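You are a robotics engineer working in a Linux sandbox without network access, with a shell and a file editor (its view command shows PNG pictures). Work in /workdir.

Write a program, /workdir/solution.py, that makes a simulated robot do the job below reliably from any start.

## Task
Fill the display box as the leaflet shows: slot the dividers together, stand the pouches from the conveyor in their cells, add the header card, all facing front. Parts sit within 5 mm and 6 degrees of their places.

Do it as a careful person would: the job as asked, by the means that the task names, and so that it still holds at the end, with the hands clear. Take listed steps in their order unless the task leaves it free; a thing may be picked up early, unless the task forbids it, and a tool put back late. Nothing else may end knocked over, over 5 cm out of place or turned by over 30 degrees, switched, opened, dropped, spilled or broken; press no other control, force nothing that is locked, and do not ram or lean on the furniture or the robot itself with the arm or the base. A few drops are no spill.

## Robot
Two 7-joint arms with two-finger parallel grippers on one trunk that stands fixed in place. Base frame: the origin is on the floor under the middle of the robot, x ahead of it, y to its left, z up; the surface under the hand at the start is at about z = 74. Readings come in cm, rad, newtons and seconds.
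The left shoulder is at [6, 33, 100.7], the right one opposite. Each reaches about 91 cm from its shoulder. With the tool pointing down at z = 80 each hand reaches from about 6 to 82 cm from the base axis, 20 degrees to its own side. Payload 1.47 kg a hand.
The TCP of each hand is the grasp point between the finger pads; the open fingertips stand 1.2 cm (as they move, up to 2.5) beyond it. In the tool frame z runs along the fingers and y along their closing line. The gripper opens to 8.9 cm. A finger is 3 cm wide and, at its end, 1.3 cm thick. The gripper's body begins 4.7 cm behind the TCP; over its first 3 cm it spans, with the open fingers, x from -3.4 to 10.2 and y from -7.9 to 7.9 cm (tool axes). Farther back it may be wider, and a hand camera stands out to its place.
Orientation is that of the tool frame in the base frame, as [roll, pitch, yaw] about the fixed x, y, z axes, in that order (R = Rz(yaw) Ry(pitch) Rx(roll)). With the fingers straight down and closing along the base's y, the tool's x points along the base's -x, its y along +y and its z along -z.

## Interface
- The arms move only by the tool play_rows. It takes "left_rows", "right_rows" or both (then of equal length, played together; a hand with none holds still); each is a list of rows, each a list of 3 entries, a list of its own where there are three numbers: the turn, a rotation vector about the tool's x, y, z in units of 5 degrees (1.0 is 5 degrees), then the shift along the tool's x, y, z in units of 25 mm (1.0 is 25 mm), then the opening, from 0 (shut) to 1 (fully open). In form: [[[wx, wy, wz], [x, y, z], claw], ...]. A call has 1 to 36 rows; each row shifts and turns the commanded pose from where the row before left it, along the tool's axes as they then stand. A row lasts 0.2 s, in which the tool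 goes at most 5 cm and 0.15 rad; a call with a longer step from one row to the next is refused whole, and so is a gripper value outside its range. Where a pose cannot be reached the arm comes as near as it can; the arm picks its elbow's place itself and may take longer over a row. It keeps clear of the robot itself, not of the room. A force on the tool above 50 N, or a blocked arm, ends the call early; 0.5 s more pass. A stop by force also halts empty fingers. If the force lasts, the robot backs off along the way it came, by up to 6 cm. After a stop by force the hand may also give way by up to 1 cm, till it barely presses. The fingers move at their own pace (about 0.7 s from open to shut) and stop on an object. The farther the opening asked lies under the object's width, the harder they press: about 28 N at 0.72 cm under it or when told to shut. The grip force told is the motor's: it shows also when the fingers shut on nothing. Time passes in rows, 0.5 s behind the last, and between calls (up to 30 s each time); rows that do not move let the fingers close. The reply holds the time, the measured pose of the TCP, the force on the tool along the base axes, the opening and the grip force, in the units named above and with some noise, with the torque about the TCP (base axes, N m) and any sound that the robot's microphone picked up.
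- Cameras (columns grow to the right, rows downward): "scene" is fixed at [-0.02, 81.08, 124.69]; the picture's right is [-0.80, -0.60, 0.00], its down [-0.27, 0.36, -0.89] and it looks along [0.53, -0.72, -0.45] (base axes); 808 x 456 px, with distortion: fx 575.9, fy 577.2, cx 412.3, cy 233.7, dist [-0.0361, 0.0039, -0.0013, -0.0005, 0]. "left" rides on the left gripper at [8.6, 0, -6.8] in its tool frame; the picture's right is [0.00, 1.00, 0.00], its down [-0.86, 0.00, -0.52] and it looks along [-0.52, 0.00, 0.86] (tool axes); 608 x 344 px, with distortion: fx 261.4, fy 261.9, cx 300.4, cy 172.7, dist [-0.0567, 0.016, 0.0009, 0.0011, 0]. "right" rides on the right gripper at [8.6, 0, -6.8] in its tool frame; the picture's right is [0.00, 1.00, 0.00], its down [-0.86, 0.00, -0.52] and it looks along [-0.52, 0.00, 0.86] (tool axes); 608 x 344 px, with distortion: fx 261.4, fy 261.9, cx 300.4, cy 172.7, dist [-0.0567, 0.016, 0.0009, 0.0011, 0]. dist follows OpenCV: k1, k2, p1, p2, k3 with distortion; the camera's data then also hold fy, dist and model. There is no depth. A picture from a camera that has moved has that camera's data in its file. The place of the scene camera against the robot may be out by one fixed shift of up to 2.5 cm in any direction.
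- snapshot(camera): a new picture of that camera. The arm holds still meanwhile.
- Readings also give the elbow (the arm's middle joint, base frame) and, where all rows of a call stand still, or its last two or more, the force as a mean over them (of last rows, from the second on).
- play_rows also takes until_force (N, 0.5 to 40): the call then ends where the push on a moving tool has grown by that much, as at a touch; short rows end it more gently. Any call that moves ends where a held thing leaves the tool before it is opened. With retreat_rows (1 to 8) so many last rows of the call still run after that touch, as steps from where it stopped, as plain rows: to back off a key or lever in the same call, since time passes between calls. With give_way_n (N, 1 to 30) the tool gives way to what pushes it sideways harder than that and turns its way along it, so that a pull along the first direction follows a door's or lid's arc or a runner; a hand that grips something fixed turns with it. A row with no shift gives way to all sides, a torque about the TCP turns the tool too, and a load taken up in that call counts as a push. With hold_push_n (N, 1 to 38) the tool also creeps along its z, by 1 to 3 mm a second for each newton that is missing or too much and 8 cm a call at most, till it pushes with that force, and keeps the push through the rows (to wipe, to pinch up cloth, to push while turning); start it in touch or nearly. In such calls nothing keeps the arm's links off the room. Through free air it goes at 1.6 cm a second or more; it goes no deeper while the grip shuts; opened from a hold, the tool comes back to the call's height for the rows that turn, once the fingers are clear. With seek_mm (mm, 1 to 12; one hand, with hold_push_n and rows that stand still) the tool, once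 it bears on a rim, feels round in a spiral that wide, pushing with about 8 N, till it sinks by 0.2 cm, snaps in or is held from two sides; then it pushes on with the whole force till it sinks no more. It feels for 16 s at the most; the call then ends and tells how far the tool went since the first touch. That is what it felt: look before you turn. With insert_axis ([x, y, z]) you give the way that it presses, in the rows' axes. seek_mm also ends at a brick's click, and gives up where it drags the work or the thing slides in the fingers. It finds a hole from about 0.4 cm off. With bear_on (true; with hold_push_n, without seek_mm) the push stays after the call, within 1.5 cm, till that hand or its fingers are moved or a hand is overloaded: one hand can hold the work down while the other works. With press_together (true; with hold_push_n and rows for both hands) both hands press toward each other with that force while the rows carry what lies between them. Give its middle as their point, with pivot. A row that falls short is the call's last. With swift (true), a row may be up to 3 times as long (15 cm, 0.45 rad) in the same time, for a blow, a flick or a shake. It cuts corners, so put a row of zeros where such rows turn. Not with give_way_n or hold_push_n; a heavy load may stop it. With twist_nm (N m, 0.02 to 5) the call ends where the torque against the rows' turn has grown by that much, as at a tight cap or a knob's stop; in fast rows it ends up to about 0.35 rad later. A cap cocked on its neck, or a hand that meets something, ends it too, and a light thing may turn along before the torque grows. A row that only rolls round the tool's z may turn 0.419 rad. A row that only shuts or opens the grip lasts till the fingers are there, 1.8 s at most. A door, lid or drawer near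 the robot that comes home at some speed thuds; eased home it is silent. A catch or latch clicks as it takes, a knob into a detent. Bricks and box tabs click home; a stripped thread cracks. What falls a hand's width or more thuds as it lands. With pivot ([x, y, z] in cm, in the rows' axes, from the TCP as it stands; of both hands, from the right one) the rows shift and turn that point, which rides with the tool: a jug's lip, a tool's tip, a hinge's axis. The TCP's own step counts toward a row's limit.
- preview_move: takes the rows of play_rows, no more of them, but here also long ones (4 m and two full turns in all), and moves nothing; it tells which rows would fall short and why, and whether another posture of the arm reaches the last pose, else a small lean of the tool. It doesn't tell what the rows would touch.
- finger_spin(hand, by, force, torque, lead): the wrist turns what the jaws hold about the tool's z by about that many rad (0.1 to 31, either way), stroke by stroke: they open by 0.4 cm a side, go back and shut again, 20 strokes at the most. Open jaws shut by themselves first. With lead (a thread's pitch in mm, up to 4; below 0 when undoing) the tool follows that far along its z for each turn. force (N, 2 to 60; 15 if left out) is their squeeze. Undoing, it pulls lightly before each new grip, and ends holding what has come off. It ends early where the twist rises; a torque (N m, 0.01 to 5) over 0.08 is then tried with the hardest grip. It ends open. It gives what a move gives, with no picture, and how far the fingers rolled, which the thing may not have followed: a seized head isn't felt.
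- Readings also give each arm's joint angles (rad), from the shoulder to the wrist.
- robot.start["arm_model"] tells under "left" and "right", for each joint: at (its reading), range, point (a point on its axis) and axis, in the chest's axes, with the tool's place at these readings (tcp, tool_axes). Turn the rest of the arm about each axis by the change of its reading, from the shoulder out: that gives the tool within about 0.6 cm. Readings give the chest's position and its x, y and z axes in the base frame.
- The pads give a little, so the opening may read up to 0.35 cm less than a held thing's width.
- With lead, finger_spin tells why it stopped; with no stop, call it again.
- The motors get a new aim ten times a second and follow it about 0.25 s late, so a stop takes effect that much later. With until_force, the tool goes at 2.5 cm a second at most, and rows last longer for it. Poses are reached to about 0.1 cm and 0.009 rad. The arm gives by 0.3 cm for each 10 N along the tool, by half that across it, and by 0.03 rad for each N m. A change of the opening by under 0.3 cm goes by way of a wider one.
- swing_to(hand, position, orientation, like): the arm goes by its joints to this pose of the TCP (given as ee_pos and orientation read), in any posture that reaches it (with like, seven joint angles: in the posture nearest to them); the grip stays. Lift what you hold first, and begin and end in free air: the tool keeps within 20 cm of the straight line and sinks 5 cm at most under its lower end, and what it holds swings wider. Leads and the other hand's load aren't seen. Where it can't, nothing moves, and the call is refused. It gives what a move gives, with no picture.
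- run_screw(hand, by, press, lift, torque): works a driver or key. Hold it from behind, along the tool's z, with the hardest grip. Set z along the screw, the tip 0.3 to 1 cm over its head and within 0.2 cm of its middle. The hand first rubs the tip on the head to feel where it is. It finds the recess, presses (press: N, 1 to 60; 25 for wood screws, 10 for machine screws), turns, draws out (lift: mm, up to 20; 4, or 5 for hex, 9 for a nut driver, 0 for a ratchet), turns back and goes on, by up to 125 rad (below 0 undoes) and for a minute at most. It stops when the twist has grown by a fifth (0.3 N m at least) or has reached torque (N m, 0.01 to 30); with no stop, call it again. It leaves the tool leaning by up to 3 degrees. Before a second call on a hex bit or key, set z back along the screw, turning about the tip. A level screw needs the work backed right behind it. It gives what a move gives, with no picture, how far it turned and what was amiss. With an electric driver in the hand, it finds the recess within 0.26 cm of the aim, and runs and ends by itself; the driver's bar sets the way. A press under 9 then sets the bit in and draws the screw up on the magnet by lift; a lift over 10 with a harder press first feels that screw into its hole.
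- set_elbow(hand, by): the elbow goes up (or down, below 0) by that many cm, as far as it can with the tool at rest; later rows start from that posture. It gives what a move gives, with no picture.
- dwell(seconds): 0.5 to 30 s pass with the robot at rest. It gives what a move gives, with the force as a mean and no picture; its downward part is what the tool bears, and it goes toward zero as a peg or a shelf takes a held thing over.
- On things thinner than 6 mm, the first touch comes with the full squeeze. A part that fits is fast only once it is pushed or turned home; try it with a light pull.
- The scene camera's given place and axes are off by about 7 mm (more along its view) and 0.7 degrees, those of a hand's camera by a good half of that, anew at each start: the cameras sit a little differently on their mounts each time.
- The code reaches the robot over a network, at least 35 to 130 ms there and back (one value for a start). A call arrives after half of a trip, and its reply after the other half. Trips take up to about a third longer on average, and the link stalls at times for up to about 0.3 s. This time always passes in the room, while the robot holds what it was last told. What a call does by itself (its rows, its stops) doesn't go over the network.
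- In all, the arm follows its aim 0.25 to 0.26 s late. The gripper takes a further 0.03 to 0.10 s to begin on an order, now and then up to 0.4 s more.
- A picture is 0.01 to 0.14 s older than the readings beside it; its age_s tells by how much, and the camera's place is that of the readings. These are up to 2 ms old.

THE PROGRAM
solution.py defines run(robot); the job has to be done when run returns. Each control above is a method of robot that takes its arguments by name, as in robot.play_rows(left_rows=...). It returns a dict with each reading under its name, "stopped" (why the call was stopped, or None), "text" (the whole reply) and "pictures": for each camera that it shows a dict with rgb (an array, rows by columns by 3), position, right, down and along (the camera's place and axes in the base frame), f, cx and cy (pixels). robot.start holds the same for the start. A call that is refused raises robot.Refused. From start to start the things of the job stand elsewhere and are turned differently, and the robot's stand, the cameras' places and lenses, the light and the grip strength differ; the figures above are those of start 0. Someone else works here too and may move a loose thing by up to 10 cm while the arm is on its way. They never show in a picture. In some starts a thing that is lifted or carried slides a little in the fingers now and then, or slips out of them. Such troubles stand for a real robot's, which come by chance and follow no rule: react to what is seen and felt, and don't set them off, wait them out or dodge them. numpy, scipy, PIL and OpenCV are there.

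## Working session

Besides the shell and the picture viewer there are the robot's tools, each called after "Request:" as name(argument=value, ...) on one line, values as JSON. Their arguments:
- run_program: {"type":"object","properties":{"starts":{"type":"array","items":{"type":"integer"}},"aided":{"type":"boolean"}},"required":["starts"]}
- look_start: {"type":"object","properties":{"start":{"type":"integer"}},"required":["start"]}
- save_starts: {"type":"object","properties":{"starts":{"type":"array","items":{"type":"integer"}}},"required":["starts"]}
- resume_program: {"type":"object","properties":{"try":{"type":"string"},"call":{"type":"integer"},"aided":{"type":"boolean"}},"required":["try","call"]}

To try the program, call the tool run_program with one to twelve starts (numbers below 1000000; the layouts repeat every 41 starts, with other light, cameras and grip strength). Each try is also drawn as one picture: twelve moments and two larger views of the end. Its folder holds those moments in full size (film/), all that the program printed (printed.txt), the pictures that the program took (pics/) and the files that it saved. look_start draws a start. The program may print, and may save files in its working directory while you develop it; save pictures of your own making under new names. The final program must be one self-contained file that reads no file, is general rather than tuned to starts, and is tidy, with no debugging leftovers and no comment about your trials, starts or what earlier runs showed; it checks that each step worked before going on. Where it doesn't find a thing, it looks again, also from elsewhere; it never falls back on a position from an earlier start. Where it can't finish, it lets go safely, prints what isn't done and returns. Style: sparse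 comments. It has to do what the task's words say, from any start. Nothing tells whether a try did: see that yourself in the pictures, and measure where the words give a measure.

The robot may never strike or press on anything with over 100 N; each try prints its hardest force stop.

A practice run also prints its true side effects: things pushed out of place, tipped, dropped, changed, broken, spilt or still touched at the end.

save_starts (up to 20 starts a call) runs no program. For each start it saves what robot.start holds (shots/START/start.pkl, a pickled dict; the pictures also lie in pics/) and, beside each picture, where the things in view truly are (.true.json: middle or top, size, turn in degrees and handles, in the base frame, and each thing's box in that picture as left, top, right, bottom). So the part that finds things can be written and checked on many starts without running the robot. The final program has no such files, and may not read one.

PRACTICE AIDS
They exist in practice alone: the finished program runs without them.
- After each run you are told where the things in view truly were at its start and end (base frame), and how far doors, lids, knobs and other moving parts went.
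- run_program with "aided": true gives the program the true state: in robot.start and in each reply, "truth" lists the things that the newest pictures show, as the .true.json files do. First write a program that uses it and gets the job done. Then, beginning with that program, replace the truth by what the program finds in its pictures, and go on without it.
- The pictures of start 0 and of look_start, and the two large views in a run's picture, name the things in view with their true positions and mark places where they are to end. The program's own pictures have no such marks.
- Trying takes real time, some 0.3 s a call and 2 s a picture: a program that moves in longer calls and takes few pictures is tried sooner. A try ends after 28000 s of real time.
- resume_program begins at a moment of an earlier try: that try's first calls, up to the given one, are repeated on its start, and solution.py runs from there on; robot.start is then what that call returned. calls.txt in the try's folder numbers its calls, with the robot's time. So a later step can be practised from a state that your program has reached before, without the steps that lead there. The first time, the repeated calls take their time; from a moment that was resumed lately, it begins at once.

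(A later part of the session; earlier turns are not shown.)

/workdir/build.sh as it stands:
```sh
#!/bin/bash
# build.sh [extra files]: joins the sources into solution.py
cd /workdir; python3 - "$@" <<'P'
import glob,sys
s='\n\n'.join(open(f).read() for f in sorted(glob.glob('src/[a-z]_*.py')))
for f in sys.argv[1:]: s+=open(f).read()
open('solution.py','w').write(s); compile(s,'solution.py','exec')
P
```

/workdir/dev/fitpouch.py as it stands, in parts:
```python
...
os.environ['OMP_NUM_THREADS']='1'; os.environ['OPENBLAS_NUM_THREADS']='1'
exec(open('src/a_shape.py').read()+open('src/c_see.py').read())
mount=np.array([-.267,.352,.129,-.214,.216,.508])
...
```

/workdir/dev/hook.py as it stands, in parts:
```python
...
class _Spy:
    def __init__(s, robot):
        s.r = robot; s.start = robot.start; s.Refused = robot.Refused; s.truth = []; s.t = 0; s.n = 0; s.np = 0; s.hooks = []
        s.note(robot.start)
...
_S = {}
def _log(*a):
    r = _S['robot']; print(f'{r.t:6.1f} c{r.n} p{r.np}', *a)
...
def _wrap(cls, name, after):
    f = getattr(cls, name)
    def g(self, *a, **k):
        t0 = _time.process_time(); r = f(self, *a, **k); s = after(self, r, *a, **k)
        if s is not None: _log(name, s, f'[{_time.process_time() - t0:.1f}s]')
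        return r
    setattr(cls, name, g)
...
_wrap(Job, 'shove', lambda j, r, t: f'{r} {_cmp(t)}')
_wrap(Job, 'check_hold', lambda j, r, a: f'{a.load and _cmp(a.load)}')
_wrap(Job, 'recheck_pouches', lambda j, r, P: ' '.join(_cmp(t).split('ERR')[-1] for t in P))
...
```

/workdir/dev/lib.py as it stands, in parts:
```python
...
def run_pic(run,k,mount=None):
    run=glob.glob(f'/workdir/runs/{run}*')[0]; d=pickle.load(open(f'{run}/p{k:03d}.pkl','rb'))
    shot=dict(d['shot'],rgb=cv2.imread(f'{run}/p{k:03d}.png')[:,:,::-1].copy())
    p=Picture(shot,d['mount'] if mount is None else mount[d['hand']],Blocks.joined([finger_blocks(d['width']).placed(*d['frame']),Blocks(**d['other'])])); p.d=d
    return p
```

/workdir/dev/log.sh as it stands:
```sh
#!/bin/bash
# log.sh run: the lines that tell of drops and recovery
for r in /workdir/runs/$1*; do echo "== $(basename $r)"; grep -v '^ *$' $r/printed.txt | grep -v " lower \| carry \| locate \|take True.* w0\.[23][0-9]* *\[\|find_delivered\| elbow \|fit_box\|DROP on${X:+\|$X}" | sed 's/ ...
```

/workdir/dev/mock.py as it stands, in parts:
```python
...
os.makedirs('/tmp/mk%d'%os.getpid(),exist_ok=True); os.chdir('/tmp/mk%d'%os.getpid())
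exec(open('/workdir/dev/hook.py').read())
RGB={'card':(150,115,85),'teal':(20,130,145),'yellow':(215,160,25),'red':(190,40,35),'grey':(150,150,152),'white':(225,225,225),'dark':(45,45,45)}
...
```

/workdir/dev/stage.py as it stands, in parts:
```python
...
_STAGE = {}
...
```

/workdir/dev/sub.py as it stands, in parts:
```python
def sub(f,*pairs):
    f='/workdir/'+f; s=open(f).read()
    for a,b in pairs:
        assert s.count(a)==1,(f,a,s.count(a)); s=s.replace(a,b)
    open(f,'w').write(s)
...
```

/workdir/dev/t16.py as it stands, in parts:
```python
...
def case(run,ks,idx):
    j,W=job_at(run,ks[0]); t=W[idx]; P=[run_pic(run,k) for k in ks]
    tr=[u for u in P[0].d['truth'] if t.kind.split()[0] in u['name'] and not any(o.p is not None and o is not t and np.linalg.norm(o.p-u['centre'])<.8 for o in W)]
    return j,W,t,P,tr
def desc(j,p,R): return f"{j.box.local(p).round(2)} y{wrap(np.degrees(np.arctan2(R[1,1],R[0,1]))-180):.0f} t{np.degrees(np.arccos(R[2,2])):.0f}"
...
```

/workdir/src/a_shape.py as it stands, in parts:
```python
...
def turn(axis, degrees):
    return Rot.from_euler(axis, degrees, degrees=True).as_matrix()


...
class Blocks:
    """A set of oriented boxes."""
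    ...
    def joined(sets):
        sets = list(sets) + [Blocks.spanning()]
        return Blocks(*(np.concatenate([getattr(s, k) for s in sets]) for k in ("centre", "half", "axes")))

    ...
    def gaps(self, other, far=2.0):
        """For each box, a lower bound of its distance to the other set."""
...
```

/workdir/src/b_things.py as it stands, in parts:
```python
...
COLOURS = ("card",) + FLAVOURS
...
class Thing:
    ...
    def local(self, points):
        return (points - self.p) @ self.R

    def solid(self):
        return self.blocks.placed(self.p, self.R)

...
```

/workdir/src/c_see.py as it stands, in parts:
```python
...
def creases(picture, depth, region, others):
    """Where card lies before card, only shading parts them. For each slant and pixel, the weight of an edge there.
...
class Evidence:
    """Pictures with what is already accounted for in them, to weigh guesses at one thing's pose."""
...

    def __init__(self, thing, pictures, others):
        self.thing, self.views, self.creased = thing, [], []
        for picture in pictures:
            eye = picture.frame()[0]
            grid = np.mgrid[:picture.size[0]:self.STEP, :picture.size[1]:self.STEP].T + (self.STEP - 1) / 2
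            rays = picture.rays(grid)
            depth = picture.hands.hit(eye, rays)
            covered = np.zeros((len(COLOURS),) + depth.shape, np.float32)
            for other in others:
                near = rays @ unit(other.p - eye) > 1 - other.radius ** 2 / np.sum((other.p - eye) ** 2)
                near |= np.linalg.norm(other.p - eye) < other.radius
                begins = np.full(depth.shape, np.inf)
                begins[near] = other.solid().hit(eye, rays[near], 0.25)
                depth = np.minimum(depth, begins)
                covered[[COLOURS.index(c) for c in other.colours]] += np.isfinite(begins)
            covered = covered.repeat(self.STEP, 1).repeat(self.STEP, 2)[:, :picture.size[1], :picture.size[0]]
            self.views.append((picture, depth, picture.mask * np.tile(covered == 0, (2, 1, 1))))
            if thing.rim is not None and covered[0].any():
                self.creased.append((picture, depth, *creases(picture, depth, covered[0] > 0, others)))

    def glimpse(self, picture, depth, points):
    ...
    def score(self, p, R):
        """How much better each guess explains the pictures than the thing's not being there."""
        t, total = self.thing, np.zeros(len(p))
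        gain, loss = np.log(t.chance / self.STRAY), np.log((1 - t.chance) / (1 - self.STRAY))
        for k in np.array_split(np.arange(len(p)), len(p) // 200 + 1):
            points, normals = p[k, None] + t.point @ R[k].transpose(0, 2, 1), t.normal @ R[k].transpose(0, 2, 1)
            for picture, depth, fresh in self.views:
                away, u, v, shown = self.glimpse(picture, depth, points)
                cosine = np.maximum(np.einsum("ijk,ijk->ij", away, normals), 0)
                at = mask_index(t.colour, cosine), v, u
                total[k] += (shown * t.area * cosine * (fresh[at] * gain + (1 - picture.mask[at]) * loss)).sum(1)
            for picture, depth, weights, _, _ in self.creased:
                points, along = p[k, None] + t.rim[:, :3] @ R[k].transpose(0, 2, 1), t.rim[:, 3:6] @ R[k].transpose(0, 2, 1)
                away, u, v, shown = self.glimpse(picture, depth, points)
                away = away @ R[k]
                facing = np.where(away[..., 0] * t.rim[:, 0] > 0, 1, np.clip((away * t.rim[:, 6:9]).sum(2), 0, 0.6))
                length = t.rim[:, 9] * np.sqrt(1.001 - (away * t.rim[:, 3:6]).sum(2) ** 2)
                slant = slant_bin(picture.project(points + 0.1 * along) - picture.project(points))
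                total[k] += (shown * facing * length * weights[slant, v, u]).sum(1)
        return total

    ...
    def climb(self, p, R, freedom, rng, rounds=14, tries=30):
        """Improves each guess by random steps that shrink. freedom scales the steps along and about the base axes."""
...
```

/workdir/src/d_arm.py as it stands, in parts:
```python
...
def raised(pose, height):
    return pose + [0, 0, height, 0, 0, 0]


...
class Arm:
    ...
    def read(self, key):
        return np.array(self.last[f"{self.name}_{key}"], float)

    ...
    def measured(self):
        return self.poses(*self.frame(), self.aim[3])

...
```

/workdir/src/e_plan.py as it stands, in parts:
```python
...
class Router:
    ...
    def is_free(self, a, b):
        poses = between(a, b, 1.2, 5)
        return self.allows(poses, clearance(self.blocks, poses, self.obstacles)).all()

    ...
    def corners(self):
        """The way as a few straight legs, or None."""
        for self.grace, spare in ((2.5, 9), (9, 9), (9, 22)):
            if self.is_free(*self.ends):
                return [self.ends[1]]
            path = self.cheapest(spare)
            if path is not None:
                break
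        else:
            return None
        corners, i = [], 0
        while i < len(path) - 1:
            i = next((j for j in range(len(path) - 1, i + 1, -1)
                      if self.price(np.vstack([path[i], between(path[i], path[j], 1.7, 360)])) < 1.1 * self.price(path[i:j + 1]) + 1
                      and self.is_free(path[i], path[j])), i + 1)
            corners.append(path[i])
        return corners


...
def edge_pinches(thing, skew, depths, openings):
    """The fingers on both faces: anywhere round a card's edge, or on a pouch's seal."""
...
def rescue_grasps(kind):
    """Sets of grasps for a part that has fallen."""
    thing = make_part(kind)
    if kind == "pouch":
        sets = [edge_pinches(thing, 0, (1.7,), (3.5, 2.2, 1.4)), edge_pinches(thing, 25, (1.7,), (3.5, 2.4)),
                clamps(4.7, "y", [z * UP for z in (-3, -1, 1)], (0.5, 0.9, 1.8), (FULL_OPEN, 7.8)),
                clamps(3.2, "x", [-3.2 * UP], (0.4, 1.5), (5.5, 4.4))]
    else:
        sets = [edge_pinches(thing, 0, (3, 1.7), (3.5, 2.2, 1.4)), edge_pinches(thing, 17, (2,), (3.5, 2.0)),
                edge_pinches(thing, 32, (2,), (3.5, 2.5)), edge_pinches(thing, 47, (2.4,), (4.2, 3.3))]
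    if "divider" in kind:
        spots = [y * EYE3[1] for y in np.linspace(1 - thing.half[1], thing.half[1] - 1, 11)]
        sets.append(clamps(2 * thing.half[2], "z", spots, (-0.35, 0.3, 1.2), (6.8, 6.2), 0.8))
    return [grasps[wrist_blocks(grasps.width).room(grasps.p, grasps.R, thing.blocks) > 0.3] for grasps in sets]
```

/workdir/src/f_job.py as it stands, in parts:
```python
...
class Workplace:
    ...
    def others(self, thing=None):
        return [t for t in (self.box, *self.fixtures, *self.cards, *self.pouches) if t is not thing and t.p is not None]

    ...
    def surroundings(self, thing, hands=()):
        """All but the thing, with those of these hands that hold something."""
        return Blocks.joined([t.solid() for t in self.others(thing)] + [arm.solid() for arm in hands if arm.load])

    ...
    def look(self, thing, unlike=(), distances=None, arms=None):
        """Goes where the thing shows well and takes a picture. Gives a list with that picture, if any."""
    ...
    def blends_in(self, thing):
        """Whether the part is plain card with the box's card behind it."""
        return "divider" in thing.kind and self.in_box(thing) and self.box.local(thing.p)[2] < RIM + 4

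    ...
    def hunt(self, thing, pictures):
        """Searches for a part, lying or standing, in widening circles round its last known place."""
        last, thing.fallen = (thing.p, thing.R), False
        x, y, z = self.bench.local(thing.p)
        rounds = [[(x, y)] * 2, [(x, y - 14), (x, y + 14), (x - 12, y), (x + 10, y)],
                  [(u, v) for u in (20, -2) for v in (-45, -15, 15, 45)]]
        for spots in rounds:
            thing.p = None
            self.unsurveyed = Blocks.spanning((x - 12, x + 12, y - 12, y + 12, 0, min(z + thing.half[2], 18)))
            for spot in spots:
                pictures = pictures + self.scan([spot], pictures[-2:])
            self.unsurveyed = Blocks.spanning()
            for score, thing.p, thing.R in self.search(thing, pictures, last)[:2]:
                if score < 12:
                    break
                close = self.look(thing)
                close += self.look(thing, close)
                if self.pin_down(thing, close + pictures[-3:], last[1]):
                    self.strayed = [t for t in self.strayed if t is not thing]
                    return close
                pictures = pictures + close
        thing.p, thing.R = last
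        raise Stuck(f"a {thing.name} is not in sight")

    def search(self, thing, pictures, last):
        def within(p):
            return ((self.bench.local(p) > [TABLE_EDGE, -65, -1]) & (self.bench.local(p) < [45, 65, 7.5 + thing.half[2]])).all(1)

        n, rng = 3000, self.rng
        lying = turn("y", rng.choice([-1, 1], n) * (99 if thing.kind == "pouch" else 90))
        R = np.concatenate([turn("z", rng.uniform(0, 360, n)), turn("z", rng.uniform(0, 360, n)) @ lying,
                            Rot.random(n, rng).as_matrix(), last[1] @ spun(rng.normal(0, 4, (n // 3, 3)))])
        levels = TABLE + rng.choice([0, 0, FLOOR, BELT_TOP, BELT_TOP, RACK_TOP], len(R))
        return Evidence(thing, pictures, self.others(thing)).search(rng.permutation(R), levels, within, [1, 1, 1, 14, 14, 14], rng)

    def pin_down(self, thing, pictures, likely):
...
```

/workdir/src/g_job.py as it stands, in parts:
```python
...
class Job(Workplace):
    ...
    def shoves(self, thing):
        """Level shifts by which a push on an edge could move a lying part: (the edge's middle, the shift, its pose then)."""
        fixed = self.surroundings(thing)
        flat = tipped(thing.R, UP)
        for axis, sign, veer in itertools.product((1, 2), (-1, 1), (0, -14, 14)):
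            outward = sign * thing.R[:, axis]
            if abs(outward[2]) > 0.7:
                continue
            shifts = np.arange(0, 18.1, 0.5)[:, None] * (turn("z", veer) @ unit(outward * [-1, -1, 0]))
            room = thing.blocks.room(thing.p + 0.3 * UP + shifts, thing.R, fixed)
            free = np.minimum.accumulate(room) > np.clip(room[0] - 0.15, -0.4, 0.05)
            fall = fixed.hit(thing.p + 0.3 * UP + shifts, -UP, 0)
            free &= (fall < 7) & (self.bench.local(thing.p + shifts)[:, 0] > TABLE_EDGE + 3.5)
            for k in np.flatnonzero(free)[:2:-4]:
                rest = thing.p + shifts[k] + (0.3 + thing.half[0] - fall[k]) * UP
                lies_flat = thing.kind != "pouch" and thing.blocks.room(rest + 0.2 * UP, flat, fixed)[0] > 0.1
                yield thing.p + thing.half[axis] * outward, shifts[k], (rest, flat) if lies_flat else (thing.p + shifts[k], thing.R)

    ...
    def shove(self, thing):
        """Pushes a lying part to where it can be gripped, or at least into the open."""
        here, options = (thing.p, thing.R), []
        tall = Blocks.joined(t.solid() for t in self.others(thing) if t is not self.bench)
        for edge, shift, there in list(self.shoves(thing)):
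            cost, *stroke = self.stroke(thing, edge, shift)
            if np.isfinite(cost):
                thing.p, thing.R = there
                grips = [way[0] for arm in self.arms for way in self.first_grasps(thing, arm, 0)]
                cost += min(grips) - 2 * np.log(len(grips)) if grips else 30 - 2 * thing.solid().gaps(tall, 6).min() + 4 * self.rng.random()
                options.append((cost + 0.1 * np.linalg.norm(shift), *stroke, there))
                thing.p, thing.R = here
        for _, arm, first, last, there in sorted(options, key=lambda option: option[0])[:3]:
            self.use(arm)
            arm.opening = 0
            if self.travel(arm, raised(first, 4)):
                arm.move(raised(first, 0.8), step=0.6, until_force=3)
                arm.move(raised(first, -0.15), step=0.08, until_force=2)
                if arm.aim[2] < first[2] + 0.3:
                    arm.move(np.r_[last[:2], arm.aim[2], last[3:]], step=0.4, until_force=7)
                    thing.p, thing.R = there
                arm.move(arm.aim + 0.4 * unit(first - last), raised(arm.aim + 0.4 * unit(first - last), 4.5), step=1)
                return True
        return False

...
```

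```bash
cd /workdir && python3 -c "
import cv2,numpy as np
ims=[cv2.imread(f'runs/023_start28/p{k:03d}.png') for k in (43,44,49,50,51,52)]
cv2.imwrite('dev/v.png',np.vstack([np.hstack(ims[i:i+2]) for i in (0,2,4)]))"; N=200 dev/log.sh 023_start29 | head -36
```

```text
== 023_start29
p20 FITTED long [2.4 -0. 3.1] y-90 t0 ERR [0.02 0.06 0. ] dy-0 T0
p24 FITTED long [-2.3 -0. 3.1] y-90 t0 ERR [-0.05 0.18 -0. ] dy-0 T0
p27 has_lost SLIP short divider after 7.2 s, moved [2.29 26.78 7.31]
p29 search 118 [-0. -0.7 3.2] t13 | 90 [-0.1 0.6 3.4] t15 TRUE ['[-0.6 -1.5 3.1] y-90 T0']
p31 climb crease score 172 views 4
p31 pin_down True short [0. -0.7 3.2] y89 t13 ERR [0.59 0.74 0.08] dy179 T0
p31 relay_plan None
p31 shove False short [0. -0.7 3.2] y89 t13 ERR [0.59 0.74 0.08] dy179 T0
p31 STUCK a short divider can't be reached short [0. -0.7 3.2] y89 t13 ERR [0.59 0.74 0.08] dy179 T0
p34 has_lost SLIP short divider after 8.7 s, moved [-8.4 25.51 7.28]
p36 search 77 [-1.2 -6.4 8.6] t1 | 70 [-1.6 -7. 8.7] t11 TRUE ['[-1.1 -6.5 8.7] y180 T1']
p38 climb crease score 210 views 4
p38 pin_down True short [-1.2 -6.4 8.6] y-0 t1 ERR [-0.13 0.06 -0.06] dy180 T1
p40 BOX MOVED [-0.3 0.2 0.5 0. 1. ]
p40 BOX MOVED [0.1 0. -0.5 0. -1. ]
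p41 relay_plan None
p41 put_aside [3.26 -22.37 9.95]
p46 relay_plan None
p46 put_aside [3.2 -32.41 10.17]
p51 relay_plan None
p51 put_aside [3.09 -32.23 11.93]
p53 search 199 [7. -27.3 -0. ] t71 | 196 [5.9 -27.2 0.3] t83 TRUE ['[0. -1.2 2.2] y-90 T52', '[6.2 -27.4 1.6] y90 T123']
p55 pin_down True short [6.1 -27.4 1.5] y90 t123 ERR [-0.07 -0.06 -0.06] dy-0 T123
p55 relay_plan None
p55 shove True short [6.1 -37.4 1.5] y90 t123 ERR [-1.32 0.14 0.94] dy-0 T99
p57 pin_down True short [7.2 -37.5 0.5] y-91 t100 ERR [-0.13 0.04 -0.11] dy179 T99
p57 relay_plan None
p57 shove True short [7.3 -33.5 0.5] y-91 t100 ERR [-0.49 -0.07 -0.11] dy-180 T99
p59 pin_down True short [7.7 -33.4 0.5] y-91 t99 ERR [-0.08 0.07 -0.13] dy180 T99
p59 relay_plan None
p59 shove True short [7.1 -30.9 0.5] y-91 t99 ERR [-0.63 -0.29 -0.13] dy180 T99
p61 pin_down True short [7.6 -30.7 0.5] y89 t98 ERR [-0.12 -0.04 -0.06] dy-0 T99
p61 relay_plan None
p61 shove True short [7.1 -32.6 0.5] y89 t98 ERR [-0.64 0.43 -0.06] dy-1 T99
p63 pin_down True short [7.7 -32.9 0.6] y90 t98 ERR [-0.1 0.12 -0.01] dy-0 T99
```

View /workdir/dev/v.png

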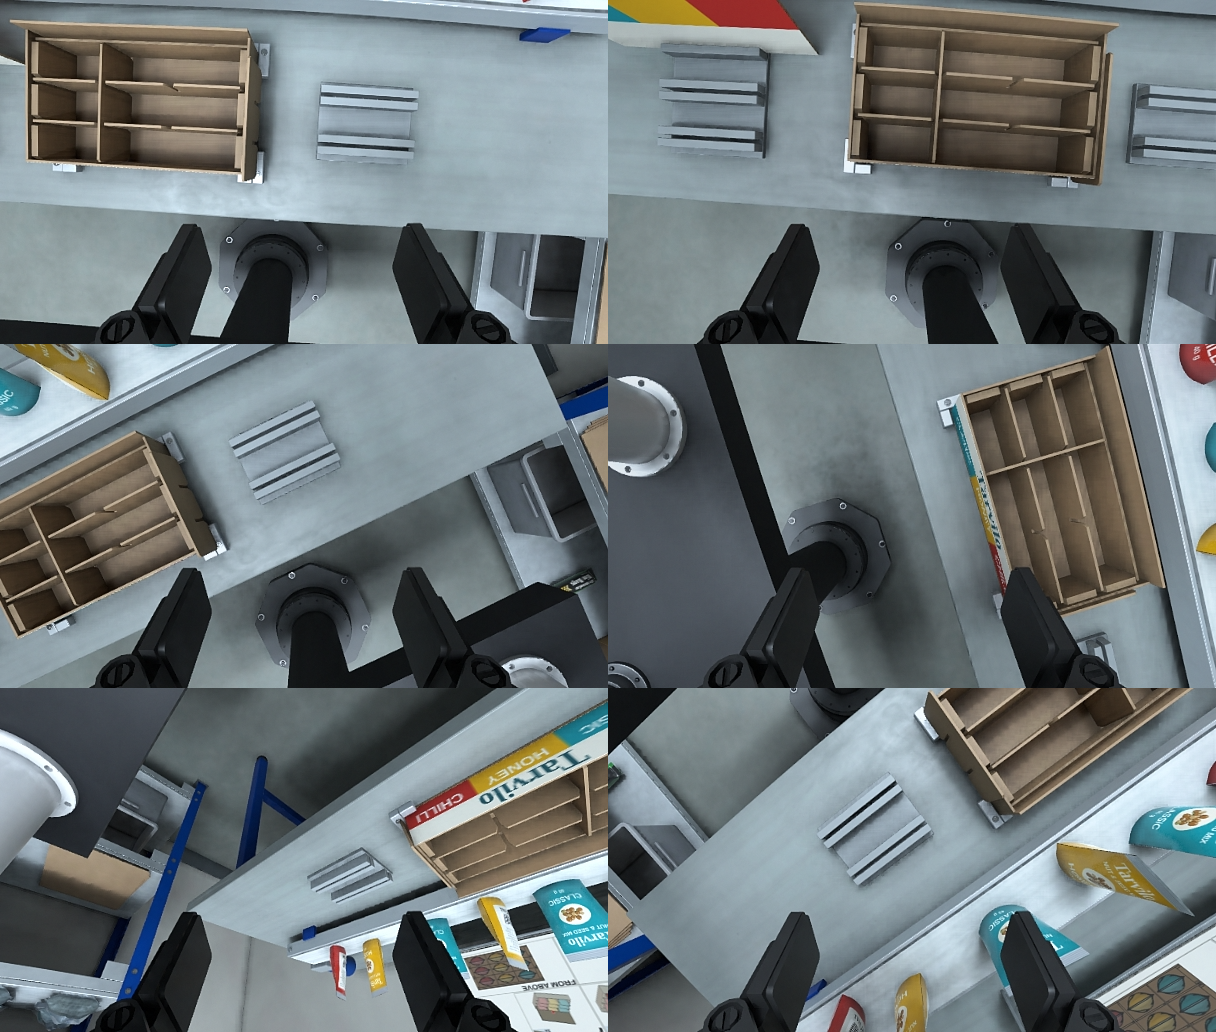

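```bash
cd /workdir && cat > dev/t17.py <<'P'
__name__='m'; exec(open('/workdir/dev/t16.py').read())
for run,ks,loc,lean in (('023_start28',(43,44),(-1,-13.1,4),4),('023_start28',(43,44,49,50,51,52),(-1,-13.1,4),4),('023_start31',(46,47),(-.9,-13.3,3.9),8),('023_start29',(28,29,30,31),None,0)):
    d=run_pic(run,ks[0]).d; idx=[i for i,x in enumerate(d['things']) if x[1] is None][0]
    j,W,t,P,tr=case(run,ks,idx); E=Evidence(t,P,j.others(t))
    p=np.array(tr[0]['centre']); Rs=np.array([turn('z',tr[0]['yaw']+90)@turn('y',s*lean) for s in (-1,1)])
    print(run,ks,E.score(np.array([p,p]),Rs))
    q,R,s=E.climb(np.array([p,p]),Rs,[.3,.3,.3,3,3,3],j.rng); print('  climbed',s.round(),[desc(j,a,b) for a,b in zip(q,R)], j.box.local(p))
    for s,q,R in j.search(t,P,(None,Rs[0]))[:3]: print('   %.0f'%s,desc(j,q,R))
P
python3 dev/t17.py
```

```text
023_start28 (43, 44) [6.42 1.02]
  climbed [26. 24.] ['[ -1.1  -13.07   3.86] y179 t3', '[ -1.2  -12.72   3.89] y-180 t3'] [ -1.   -13.12   4.  ]
   54 [ 5.81 -1.35  9.36] y-88 t157
   52 [ 6.16 -3.39  8.18] y-96 t30
   40 [ 8.33 -5.45  3.55] y-88 t26
023_start28 (43, 44, 49, 50, 51, 52) [  9.12 -14.94]
  climbed [39. 33.] ['[ -1.17 -13.09   3.83] y180 t3', '[ -1.13 -13.08   3.69] y180 t1'] [ -1.   -13.12   4.  ]
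   67 [ 7.72 -3.35  2.98] y-90 t8
   64 [ 7.75 -5.79  3.06] y-91 t9
   64 [ 7.65 -5.8   2.96] y90 t6
023_start31 (46, 47) [  7.02 -28.3 ]
  climbed [23.  8.] ['[ -1.13 -13.28   4.  ] y180 t8', '[ -0.82 -12.83   3.84] y180 t2'] [ -0.9  -13.31   3.9 ]
   31 [-6.49 -5.48  3.39] y-90 t172
   30 [ 7.92 -5.61  2.59] y-88 t6
   29 [ 8.27 -3.74  4.18] y-85 t32
023_start29 (28, 29, 30, 31) [162.16 162.16]
  climbed [213. 210.] ['[-0.64 -1.49  3.12] y-90 t0', '[-0.63 -1.56  3.15] y-91 t0'] [-0.58 -1.47  3.1 ]
   193 [-0.64 -1.57  3.17] y89 t0
   137 [ 0.97 -0.96  3.83] y-91 t37
   137 [-0.59 -1.56  3.2 ] y90 t180
```

```bash
cd /workdir && grep -n "p71 \|p77 " runs/023_start29/printed.txt | cut -c1-200; ls runs/023_start29 | grep -v "^p0" ; sed -n '372,386p' runs/023_start29/calls.txt | cut -c1-330
```

```text
124: 852.7 c394 p71 pin_down True short divider at [  9.4 -35.6   0.1] y-88 t90 ERR [-0.04 -0.05  0.02] dy-180 T90 [1.8s]
125: 852.7 c394 p71 locate short divider at [  9.4 -35.6   0.1] y-88 t90 ERR [-0.04 -0.05  0.02] dy-180 T90 doubt [0.03 0.02 0.89 0.3 ] [2.6s]
126: 852.7 c394 p71 relay_plan None [0.7s]
127: 874.6 c399 p71 shove True short divider at [  5.8 -53.2   0.2] y-88 t90 ERR [ -3.71 -14.87   0.05] dy178 T90 [6.2s]
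131: 907.4 c411 p77 pin_down True short divider at [  9.4 -38.4   0.2] y94 t90 ERR [-0.05 -0.04  0.08] dy-0 T90 [4.0s]
132: 907.4 c411 p77 locate short divider at [  9.4 -38.4   0.2] y94 t90 ERR [-0.05 -0.04  0.08] dy-0 T90 doubt [0.03 0.02 0.94 0.28] [16.8s]
133: 907.4 c411 p77 relay_plan None [1.1s]
134: 931.2 c416 p77 shove True short divider at [  6.2 -56.1   0.2] y94 t90 ERR [ -3.5  -15.65   0.05] dy-2 T90 [6.1s]
calls.txt
film
film.png
pics
printed.txt
solution.py
372 794.6 s play_rows
373 796.9 s play_rows
374 797.0 s snapshot
375 798.8 s play_rows
376 798.9 s snapshot
377 809.8 s play_rows
378 811.7 s play_rows
379 815.0 s play_rows
380 817.0 s play_rows
381 819.2 s play_rows
382 821.0 s play_rows
383 821.1 s snapshot
384 824.6 s play_rows
385 824.8 s snapshot
386 837.9 s play_rows
```

```bash
cd /workdir && grep -h " slide \| shove " runs/01[5-9]*/printed.txt runs/02[0-2]*/printed.txt | sed 's/  */ /g' | cut -c1-150 | head -30; grep -n "def slide" -A38 old/src_ctx5/g_job.py
```

```text
 270.6 c117 p31 slide True short divider at [ -4.9 -16.3 0.8] y1 t104 ERR [-4.26 0.18 -0.02] dy-179 T104 [7.4s]
 302.8 c127 p33 slide True short divider at [ -5.5 -17.5 0.7] y0 t104 ERR [-4.38 -1.02 -0.09] dy-180 T104 [10.0s]
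 337.2 c136 p35 slide True short divider at [-10.7 -17.6 0.7] y0 t104 ERR [-8.82 -0.52 -0.08] dy-176 T102 [7.1s]
 365.4 c145 p37 slide True short divider at [ -9.4 -16.8 1.1] y173 t95 ERR [-5.11 -0.41 0.25] dy-6 T104 [3.5s]
2193.4 c1476 p159 slide False short divider at [7.1 2.2 5.7] y88 t21 ERR [7.22 6.14 2.12] dy89 T1 [0.0s]
 302.9 c136 p36 slide True short divider at [-10.3 -15.7 0.8] y180 t104 ERR [-3.11 0.46 -4.98] dy-0 T93 [7.0s]
 378.7 c167 p48 slide True short divider at [ 8.9 -33.1 0.1] y93 t88 ERR [ 0.04 -0.88 -0.03] dy-0 T90 [2.6s]
 409.3 c175 p50 slide True short divider at [ 8.8 -37.5 0.1] y-87 t90 ERR [-0.09 -5.29 0.03] dy180 T90 [5.7s]
 431.7 c183 p52 slide True short divider at [ 8.5 -36.1 0.1] y-87 t90 ERR [-0.32 -3.89 -0.02] dy180 T90 [4.6s]
 452.3 c191 p54 slide True short divider at [ 8.3 -28.3 0.3] y93 t89 ERR [-0.55 2.61 0.15] dy-0 T90 [3.5s]
 485.3 c199 p56 slide True short divider at [ 8.6 -47.6 0.1] y93 t89 ERR [ -0.18 -14.61 0.03] dy-1 T90 [5.9s]
 490.0 c203 p58 slide False short divider at [ 9. -42.1 -1.3] y90 t89 ERR [ 0.22 -9.14 -1.35] dy-4 T90 [0.1s]
 375.6 c161 p49 shove True short divider at [ 3. -19.5 3.5] y-90 t0 ERR [-0.14 0.16 0.15] dy0 T6 [9.9s]
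 382.6 c165 p51 shove False short divider at [ 3.1 -19.5 3.5] y89 t6 ERR [0. 0.13 0.11] dy179 T6 [1.4s]
116:    def slide_goals(self, thing):
117-        """Level shifts along which a lying part meets nothing, each with the pose in which it then rests."""
118-        n, fixed = 160, self.surroundings(thing)
119-        shifts = turn("z", self.rng.uniform(0, 360, n))[:, :, 0] * self.rng.uniform(1.5, 18, (n, 1))
120-        track = thing.p + 0.45 * UP + shifts[:, None] * np.linspace(0, 1, 20)[:, None]
121-        room = thing.blocks.room(track, thing.R, fixed).reshape(n, -1)
122-        free = room.min(1) > np.clip(room[0, 0] - 0.05, -0.3, 0.15)
123-        fall = fixed.hit(track[:, -1], -UP, 0)
124-        free &= (fall < 5) & (self.box.local(track[:, -1])[:, 0] > TABLE_EDGE + 2.5)
125-        flat = Rot.align_vectors([np.sign(thing.R[2, 0]) * UP], [thing.R[:, 0]])[0].as_matrix() @ thing.R
126-        for shift, end, drop in list(zip(shifts[free], track[free, -1], fall[free]))[:30]:
127-            rest = end + (thing.half[0] - drop) * UP
128-            lies_flat = thing.kind != "pouch" and thing.blocks.room(rest + 0.2 * UP, flat, fixed)[0] > 0.1
129-            yield shift, (rest, flat) if lies_flat else (thing.p + shift, thing.R)
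130-
131:    def slide(self, thing):
132-        """Presses on a lying part with shut fingers and draws it to where it can be gripped."""
133-        if abs(thing.R[2, 0]) < 0.6:
134-            return False
135-        here, fixed, options = (thing.p, thing.R), self.surroundings(thing), []
136-        R = attitude(lattice([range(0, 360, 30), (0, -15, 15, -30, 30), (0, -15, 15)]).reshape(-1, 3))
137-        top = thing.p + (10 - thing.solid().hit(thing.p + 10 * UP, -UP, 0)) * UP
138-        for shift, (thing.p, thing.R) in list(self.slide_goals(thing)):
139-            costs = [way[0] for arm in self.arms for way in self.first_grasps(thing, arm, 0)]
140-            cost = min(costs) - np.log(len(costs)) + 0.1 * np.linalg.norm(shift) if costs else 20 + self.rng.random()
141-            for arm in self.arms:
142-                track = np.array([arm.poses(top + share * shift - finger_tip(0) * R[:, :, 2], R) for share in np.linspace(0, 1, 7)])
143-                room = clearance(hand_blocks(0), raised(track, 1), fixed).reshape(track.shape[:2]).min(0)
144-                effort = np.where(room > 0.3, arm.effort(track).max(0) + 6 * (1 + R[:, 2, 2]), np.inf)
145-                options.append((cost + effort.min(), arm, track[0, effort.argmin()], shift))
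146-        thing.p, thing.R = here
147-        for cost, arm, touch, shift in sorted(options, key=lambda option: option[0])[:3]:
148-            self.use(arm)
149-            arm.opening = 0
150-            if np.isfinite(cost) and self.travel(arm, raised(touch, 4)):
151-                arm.move(raised(touch, -1.5), step=0.25, until_force=3)
152-                arm.move(arm.aim + np.r_[shift, 0, 0, 0], step=0.5, hold_push_n=5)
153-                arm.move(raised(arm.aim, 4.5), step=1.5)
154-                thing.p = thing.p + shift
155-                return True
156-        return False
157-
158-    def take(self, thing, pictures, plan):
159-        """Comes up to the part, looks once more and grips it. A hand that held it out lets go."""
160-        arm, grasp = plan.arm, plan.grasp
161-        self.use(arm)
162-        arm.opening = plan.coming
163-        planned = grasp.poses(arm, thing.p, thing.R)
164-        if not self.travel(arm, backed(planned, 4)):
165-            return False
166-        close = self.snap(arm, thing)
167-        if not self.has_stayed(thing, close):
168-            return False
169-        if thing.kind != "pouch":
```

```bash
cd /workdir && cat > /tmp/ed3.py <<'P'
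exec(open('/workdir/dev/sub.py').read())
sub('src/e_plan.py',
 ('''        for self.grace, spare in ((2.5, 9), (9, 9), (9, 22)):
            if self.is_free(*self.ends):
                return [self.ends[1]]
''','''        level = [raised(end, self.ends[:, 2].max() + 0.8 - end[2]) for end in self.ends]
        for self.grace, spare in ((2.5, 9), (9, 9), (9, 22)):
            for way in (self.ends, [self.ends[0], *level, self.ends[1]]):
                if all(map(self.is_free, way, way[1:])):
                    return list(way[1:])
'''),
 ('edge_pinches(thing, 0, (3, 1.7), (3.5','edge_pinches(thing, 0, (3, 1.7, 0.55), (3.5'))
sub('src/c_see.py',
 ('''            covered = np.zeros((len(COLOURS),) + depth.shape, np.float32)
''','''            covered = np.zeros((len(COLOURS) + 1,) + depth.shape, bool)
'''),
 ('''                covered[[COLOURS.index(c) for c in other.colours]] += np.isfinite(begins)
''','''                covered[[COLOURS.index(c) for c in other.colours] + [-1] * (other.colours == ("card",))] |= np.isfinite(begins)
'''),
 ('''np.tile(covered == 0, (2, 1, 1))))
            if thing.rim is not None and covered[0].any():
                self.creased.append((picture, depth, *creases(picture, depth, covered[0] > 0, others)))
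''','''np.tile(~covered[:-1], (2, 1, 1))))
            if thing.rim is not None and covered[-1].any():
                self.creased.append((picture, depth, *creases(picture, depth, covered[-1], others)))
'''),
 ('''    def __init__(self, thing, pictures, others):
        self.thing, self.views, self.creased = thing, [], []
''','''    def __init__(self, thing, pictures, others, prior=None):
        self.thing, self.views, self.creased = thing, [], []
        self.prior = prior or (lambda p: np.zeros(len(p)))
'''),
 ('''        t, total = self.thing, np.zeros(len(p))
''','''        t, total = self.thing, self.prior(p)
'''))
sub('src/f_job.py',
 ('''        n, rng = 3000, self.rng
''','''        def prior(p):
            return -np.clip(4 * (np.linalg.norm((p - last[0])[:, :2], axis=1) - 5), 0, 40) * (thing.kind != "pouch")

        n, rng = 3000, self.rng
'''),
 ('''        return Evidence(thing, pictures, self.others(thing)).search(rng.permutation(R), levels, within, [1, 1, 1, 14, 14, 14], rng)
''','''        evidence = Evidence(thing, pictures, self.others(thing), prior)
        return evidence.search(rng.permutation(R), levels, within, [1, 1, 1, 14, 14, 14], rng)
'''),
 ('''                close += self.look(thing, close)
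''','''                close += self.look(thing, close)
                if self.blends_in(thing):
                    for _, thing.p, thing.R in self.search(thing, close + pictures[-3:], (thing.p, thing.R))[:1]:
                        pass
'''))
sub('src/f_job.py',('''                    for _, thing.p, thing.R in self.search(thing, close + pictures[-3:], (thing.p, thing.R))[:1]:
                        pass
''','''                    guess = score, thing.p, thing.R
                    _, thing.p, thing.R = (self.search(thing, close + pictures[-3:], guess[1:]) + [guess])[0]
'''))
sub('src/g_job.py',('''        tall = Blocks.joined(t.solid() for t in self.others(thing) if t is not self.bench)
''','''        fixed = self.surroundings(thing)
'''),
('''30 - 2 * thing.solid().gaps(tall, 6).min() + 4 * self.rng.random()''','''60 + (5 - fixed.gaps(thing.solid(), 5)).sum() + 2 * self.rng.random()'''))
sub('dev/hook.py',("_wrap(Job, 'check_hold'","""_move = Arm.move
def _move2(a, *g, **k):
    r = _move(a, *g, **k)
    if a.opening == 0 and not a.load and _S.get('shoves') and 'until_force' in k: _log('  stroke', r, a.last['stopped'], 'at', _S['job'].box.local(a.measured()[:3]), a.measured()[3:].round(), 'want', _S['job'].box.local(g[-1][:3]), 'F', a.read('wrist_force'))
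    return r
Arm.move = _move2
_wrap(Job, 'check_hold'"""))
P
python3 /tmp/ed3.py && cat > dev/cfg.py <<'P'
_S['limit'] = 260; _S['shoves'] = 1
_STAGE.update({29: {2: (9.6, -27, 0.4, 0, 35)}, 27: {2: (7.0, -25, 0.4, 0, 40)}, 3: {0: None, 1: None, 2: (-1, -13.4, 1.5, 90, 2)}})
P
./build.sh dev/hook.py dev/stage.py dev/cfg.py; sed -n '/def _carry2/,/return False/p' dev/stage.py | head -3
```

```text
def _carry2(j, arm, goal):
    spec = _G['todo'].pop(id(arm.load), None); t = arm.load
    if spec is None: return _carry(j, arm, goal)
```

```bash
cd /workdir && cat > dev/cfg.py <<'P'
_S['limit'] = 260; _S['shoves'] = 1
_STAGE.update({29: {2: (11.7, -27, 0.4, 0, -30)}, 27: {2: (8.6, -27, 0.4, 0, -25)}, 3: {0: None, 1: None, 2: (-1, -13.4, 1.5, 90, 2)}})
P
./build.sh dev/hook.py dev/stage.py dev/cfg.py
```

```text
(no output)
```

Request:
run_program(starts=[29,27,3], aided=true)

```text
start 29: the program ran to its end; ended at 242 s after 81 calls; force stops 0; side effects: none; picture: runs/024_start29/film.png
truly, at the start (base frame, cm): long divider strip middle [41.5, 25.5, 77.5], turned -90.0 degrees; short divider strip middle [44.0, -32.0, 77.6], turned -90.0 degrees; long divider strip middle [47.0, 25.5, 77.5], turned -90.0 degrees; short divider strip middle [50.0, -32.0, 77.6], turned -90.0 degrees; header card middle [52.9, 25.5, 83.8], turned -90.0 degrees; mini pouch middle [65.4, 33.8, 85.5], turned -99.0 degrees; mini pouch middle [65.0, 23.5, 85.5], turned -91.0 degrees; mini pouch middle [64.3, 14.5, 85.5], turned -84.0 degrees; mini pouch middle [65.7, 3.0, 85.5], turned -91.0 degrees; mini pouch middle [65.9, -7.1, 85.5], turned 2.0 degrees; mini pouch middle [66.3, -14.6, 85.5], turned 105.0 degrees; mini pouch middle [64.7, -25.9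, 85.5], turned -94.0 degrees; mini pouch middle [66.1, -38.4, 85.5], turned -62.0 degrees; mini pouch middle [65.8, -49.7, 85.5], turned -128.0 degrees; display box middle [47.4, -5.0, 77.7], turned -90.0 degrees
truly, at the end (base frame, cm): long divider strip middle [41.5, 25.5, 77.5], turned -90.0 degrees; short divider strip middle [56.4, -58.6, 74.1], turned -79.0 degrees; long divider strip middle [47.0, 25.5, 77.5], turned -90.0 degrees; short divider strip middle [50.1, -31.9, 77.6], turned -90.0 degrees; header card middle [52.9, 25.5, 83.8], turned -90.0 degrees; mini pouch middle [65.4, 33.8, 85.5], turned -99.0 degrees; mini pouch middle [65.0, 23.5, 85.5], turned -91.0 degrees; mini pouch middle [64.3, 14.5, 85.5], turned -84.0 degrees; mini pouch middle [65.7, 3.0, 85.5], turned -91.0 degrees; mini pouch middle [65.9, -7.1, 85.5], turned 2.0 degrees; mini pouch middle [66.3, -14.6, 85.5], turned 105.0 degrees; mini pouch middle [64.7, -25.9, 85.5], turned -94.0 degrees; mini pouch middle [66.1, -38.4, 85.5], turned -62.0 degrees; mini pouch middle [65.8, -49.7, 85.5], turned -128.0 degrees

start 27: the program ran to its end; ended at 736 s after 221 calls; force stops 0; side effects: none; picture: runs/024_start27/film.png
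truly, at the start (base frame, cm): long divider strip middle [36.5, 30.5, 77.5], turned -90.0 degrees; short divider strip middle [39.0, -27.0, 77.6], turned -90.0 degrees; long divider strip middle [42.0, 30.5, 77.5], turned -90.0 degrees; short divider strip middle [45.0, -27.0, 77.6], turned -90.0 degrees; header card middle [47.9, 30.5, 83.8], turned -90.0 degrees; mini pouch middle [60.1, 39.6, 85.5], turned -96.0 degrees; mini pouch middle [61.4, 30.1, 85.5], turned -11.0 degrees; mini pouch middle [61.3, 17.9, 85.5], turned 38.0 degrees; mini pouch middle [59.4, 7.9, 85.5], turned -92.0 degrees; mini pouch middle [59.1, -2.7, 85.5], turned -86.0 degrees; mini pouch middle [60.6, -11.7, 85.5], turned -98.0 degrees; mini pouch middle [60.0, -21.5, 85.5], turned -90.0 degrees; mini pouch middle [60.1, -33.5, 85.5], turned -84.0 degrees; mini pouch middle [61.5, -47.1, 85.5], turned -139.0 degrees; display box middle [42.4, 0.0, 77.7], turned -90.0 degrees; display leaflet middle [82.4, -5.0, 96.3], turned -90.0 degrees
truly, at the end (base frame, cm): long divider strip middle [36.5, 30.5, 77.5], turned -90.0 degrees; short divider strip middle [48.4, -44.6, 74.1], turned -92.0 degrees; long divider strip middle [42.0, 30.5, 77.5], turned -90.0 degrees; short divider strip middle [44.9, -26.9, 77.6], turned -90.0 degrees; header card middle [47.9, 30.5, 83.8], turned -90.0 degrees; mini pouch middle [60.1, 39.6, 85.5], turned -96.0 degrees; mini pouch middle [61.4, 30.1, 85.5], turned -11.0 degrees; mini pouch middle [61.3, 17.9, 85.5], turned 38.0 degrees; mini pouch middle [59.4, 7.9, 85.5], turned -92.0 degrees; mini pouch middle [59.1, -2.7, 85.5], turned -86.0 degrees; mini pouch middle [60.6, -11.7, 85.5], turned -98.0 degrees; mini pouch middle [60.0, -21.5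, 85.5], turned -90.0 degrees; mini pouch middle [60.1, -33.5, 85.5], turned -84.0 degrees; mini pouch middle [61.5, -47.1, 85.5], turned -139.0 degrees

start 3: the program ran to its end; ended at 364 s after 161 calls; force stops 0; side effects: none; picture: runs/024_start3/film.png
truly, at the start (base frame, cm): long divider strip middle [46.5, 45.5, 77.5], turned -90.0 degrees; short divider strip middle [49.0, -12.0, 77.6], turned -90.0 degrees; long divider strip middle [52.0, 45.5, 77.5], turned -90.0 degrees; short divider strip middle [55.0, -12.0, 77.6], turned -90.0 degrees; header card middle [57.9, 45.5, 83.8], turned -90.0 degrees; mini pouch middle [70.4, 53.5, 85.5], turned -102.0 degrees; mini pouch middle [69.9, 44.2, 85.5], turned -97.0 degrees; mini pouch middle [69.4, 34.8, 85.5], turned -81.0 degrees; mini pouch middle [69.9, 24.7, 85.5], turned -88.0 degrees; mini pouch middle [69.1, 14.3, 85.5], turned 108.0 degrees; mini pouch middle [68.6, 2.5, 85.5], turned -77.0 degrees; mini pouch middle [70.0, -6.5, 85.5], turned -90.0 degrees; mini pouch middle [69.7, -15.5, 85.5], turned -84.0 degrees; mini pouch middle [71.1, -33.0, 85.5], turned -81.0 degrees; display box middle [52.4, 15.0, 77.7], turned -90.0 degrees
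truly, at the end (base frame, cm): long divider strip middle [54.5, 15.2, 77.1], turned -90.0 degrees; short divider strip middle [52.0, 19.1, 77.1], turned -180.0 degrees; long divider strip middle [49.7, 15.1, 77.1], turned -90.0 degrees; short divider strip middle [55.0, -12.0, 77.6], turned -90.0 degrees; header card middle [58.1, 45.5, 83.8], turned -90.0 degrees; mini pouch middle [70.4, 53.5, 85.5], turned -102.0 degrees; mini pouch middle [69.9, 44.2, 85.5], turned -97.0 degrees; mini pouch middle [69.4, 34.8, 85.5], turned -81.0 degrees; mini pouch middle [69.9, 24.7, 85.5], turned -88.0 degrees; mini pouch middle [69.1, 14.3, 85.5], turned 108.0 degrees; mini pouch middle [68.6, 2.5, 85.5], turned -77.0 degrees; mini pouch middle [70.0, -6.5, 85.5], turned -90.0 degrees; mini pouch middle [69.7, -15.5, 85.5], turned -84.0 degrees; mini pouch middle [71.1, -33.0, 85.5], turned -81.0 degrees; nut pouch middle [28.8, -87.5, 92.8], turned -87.0 degrees; nut pouch middle [10.8, -87.5, 92.8], turned -93.0 degrees
```

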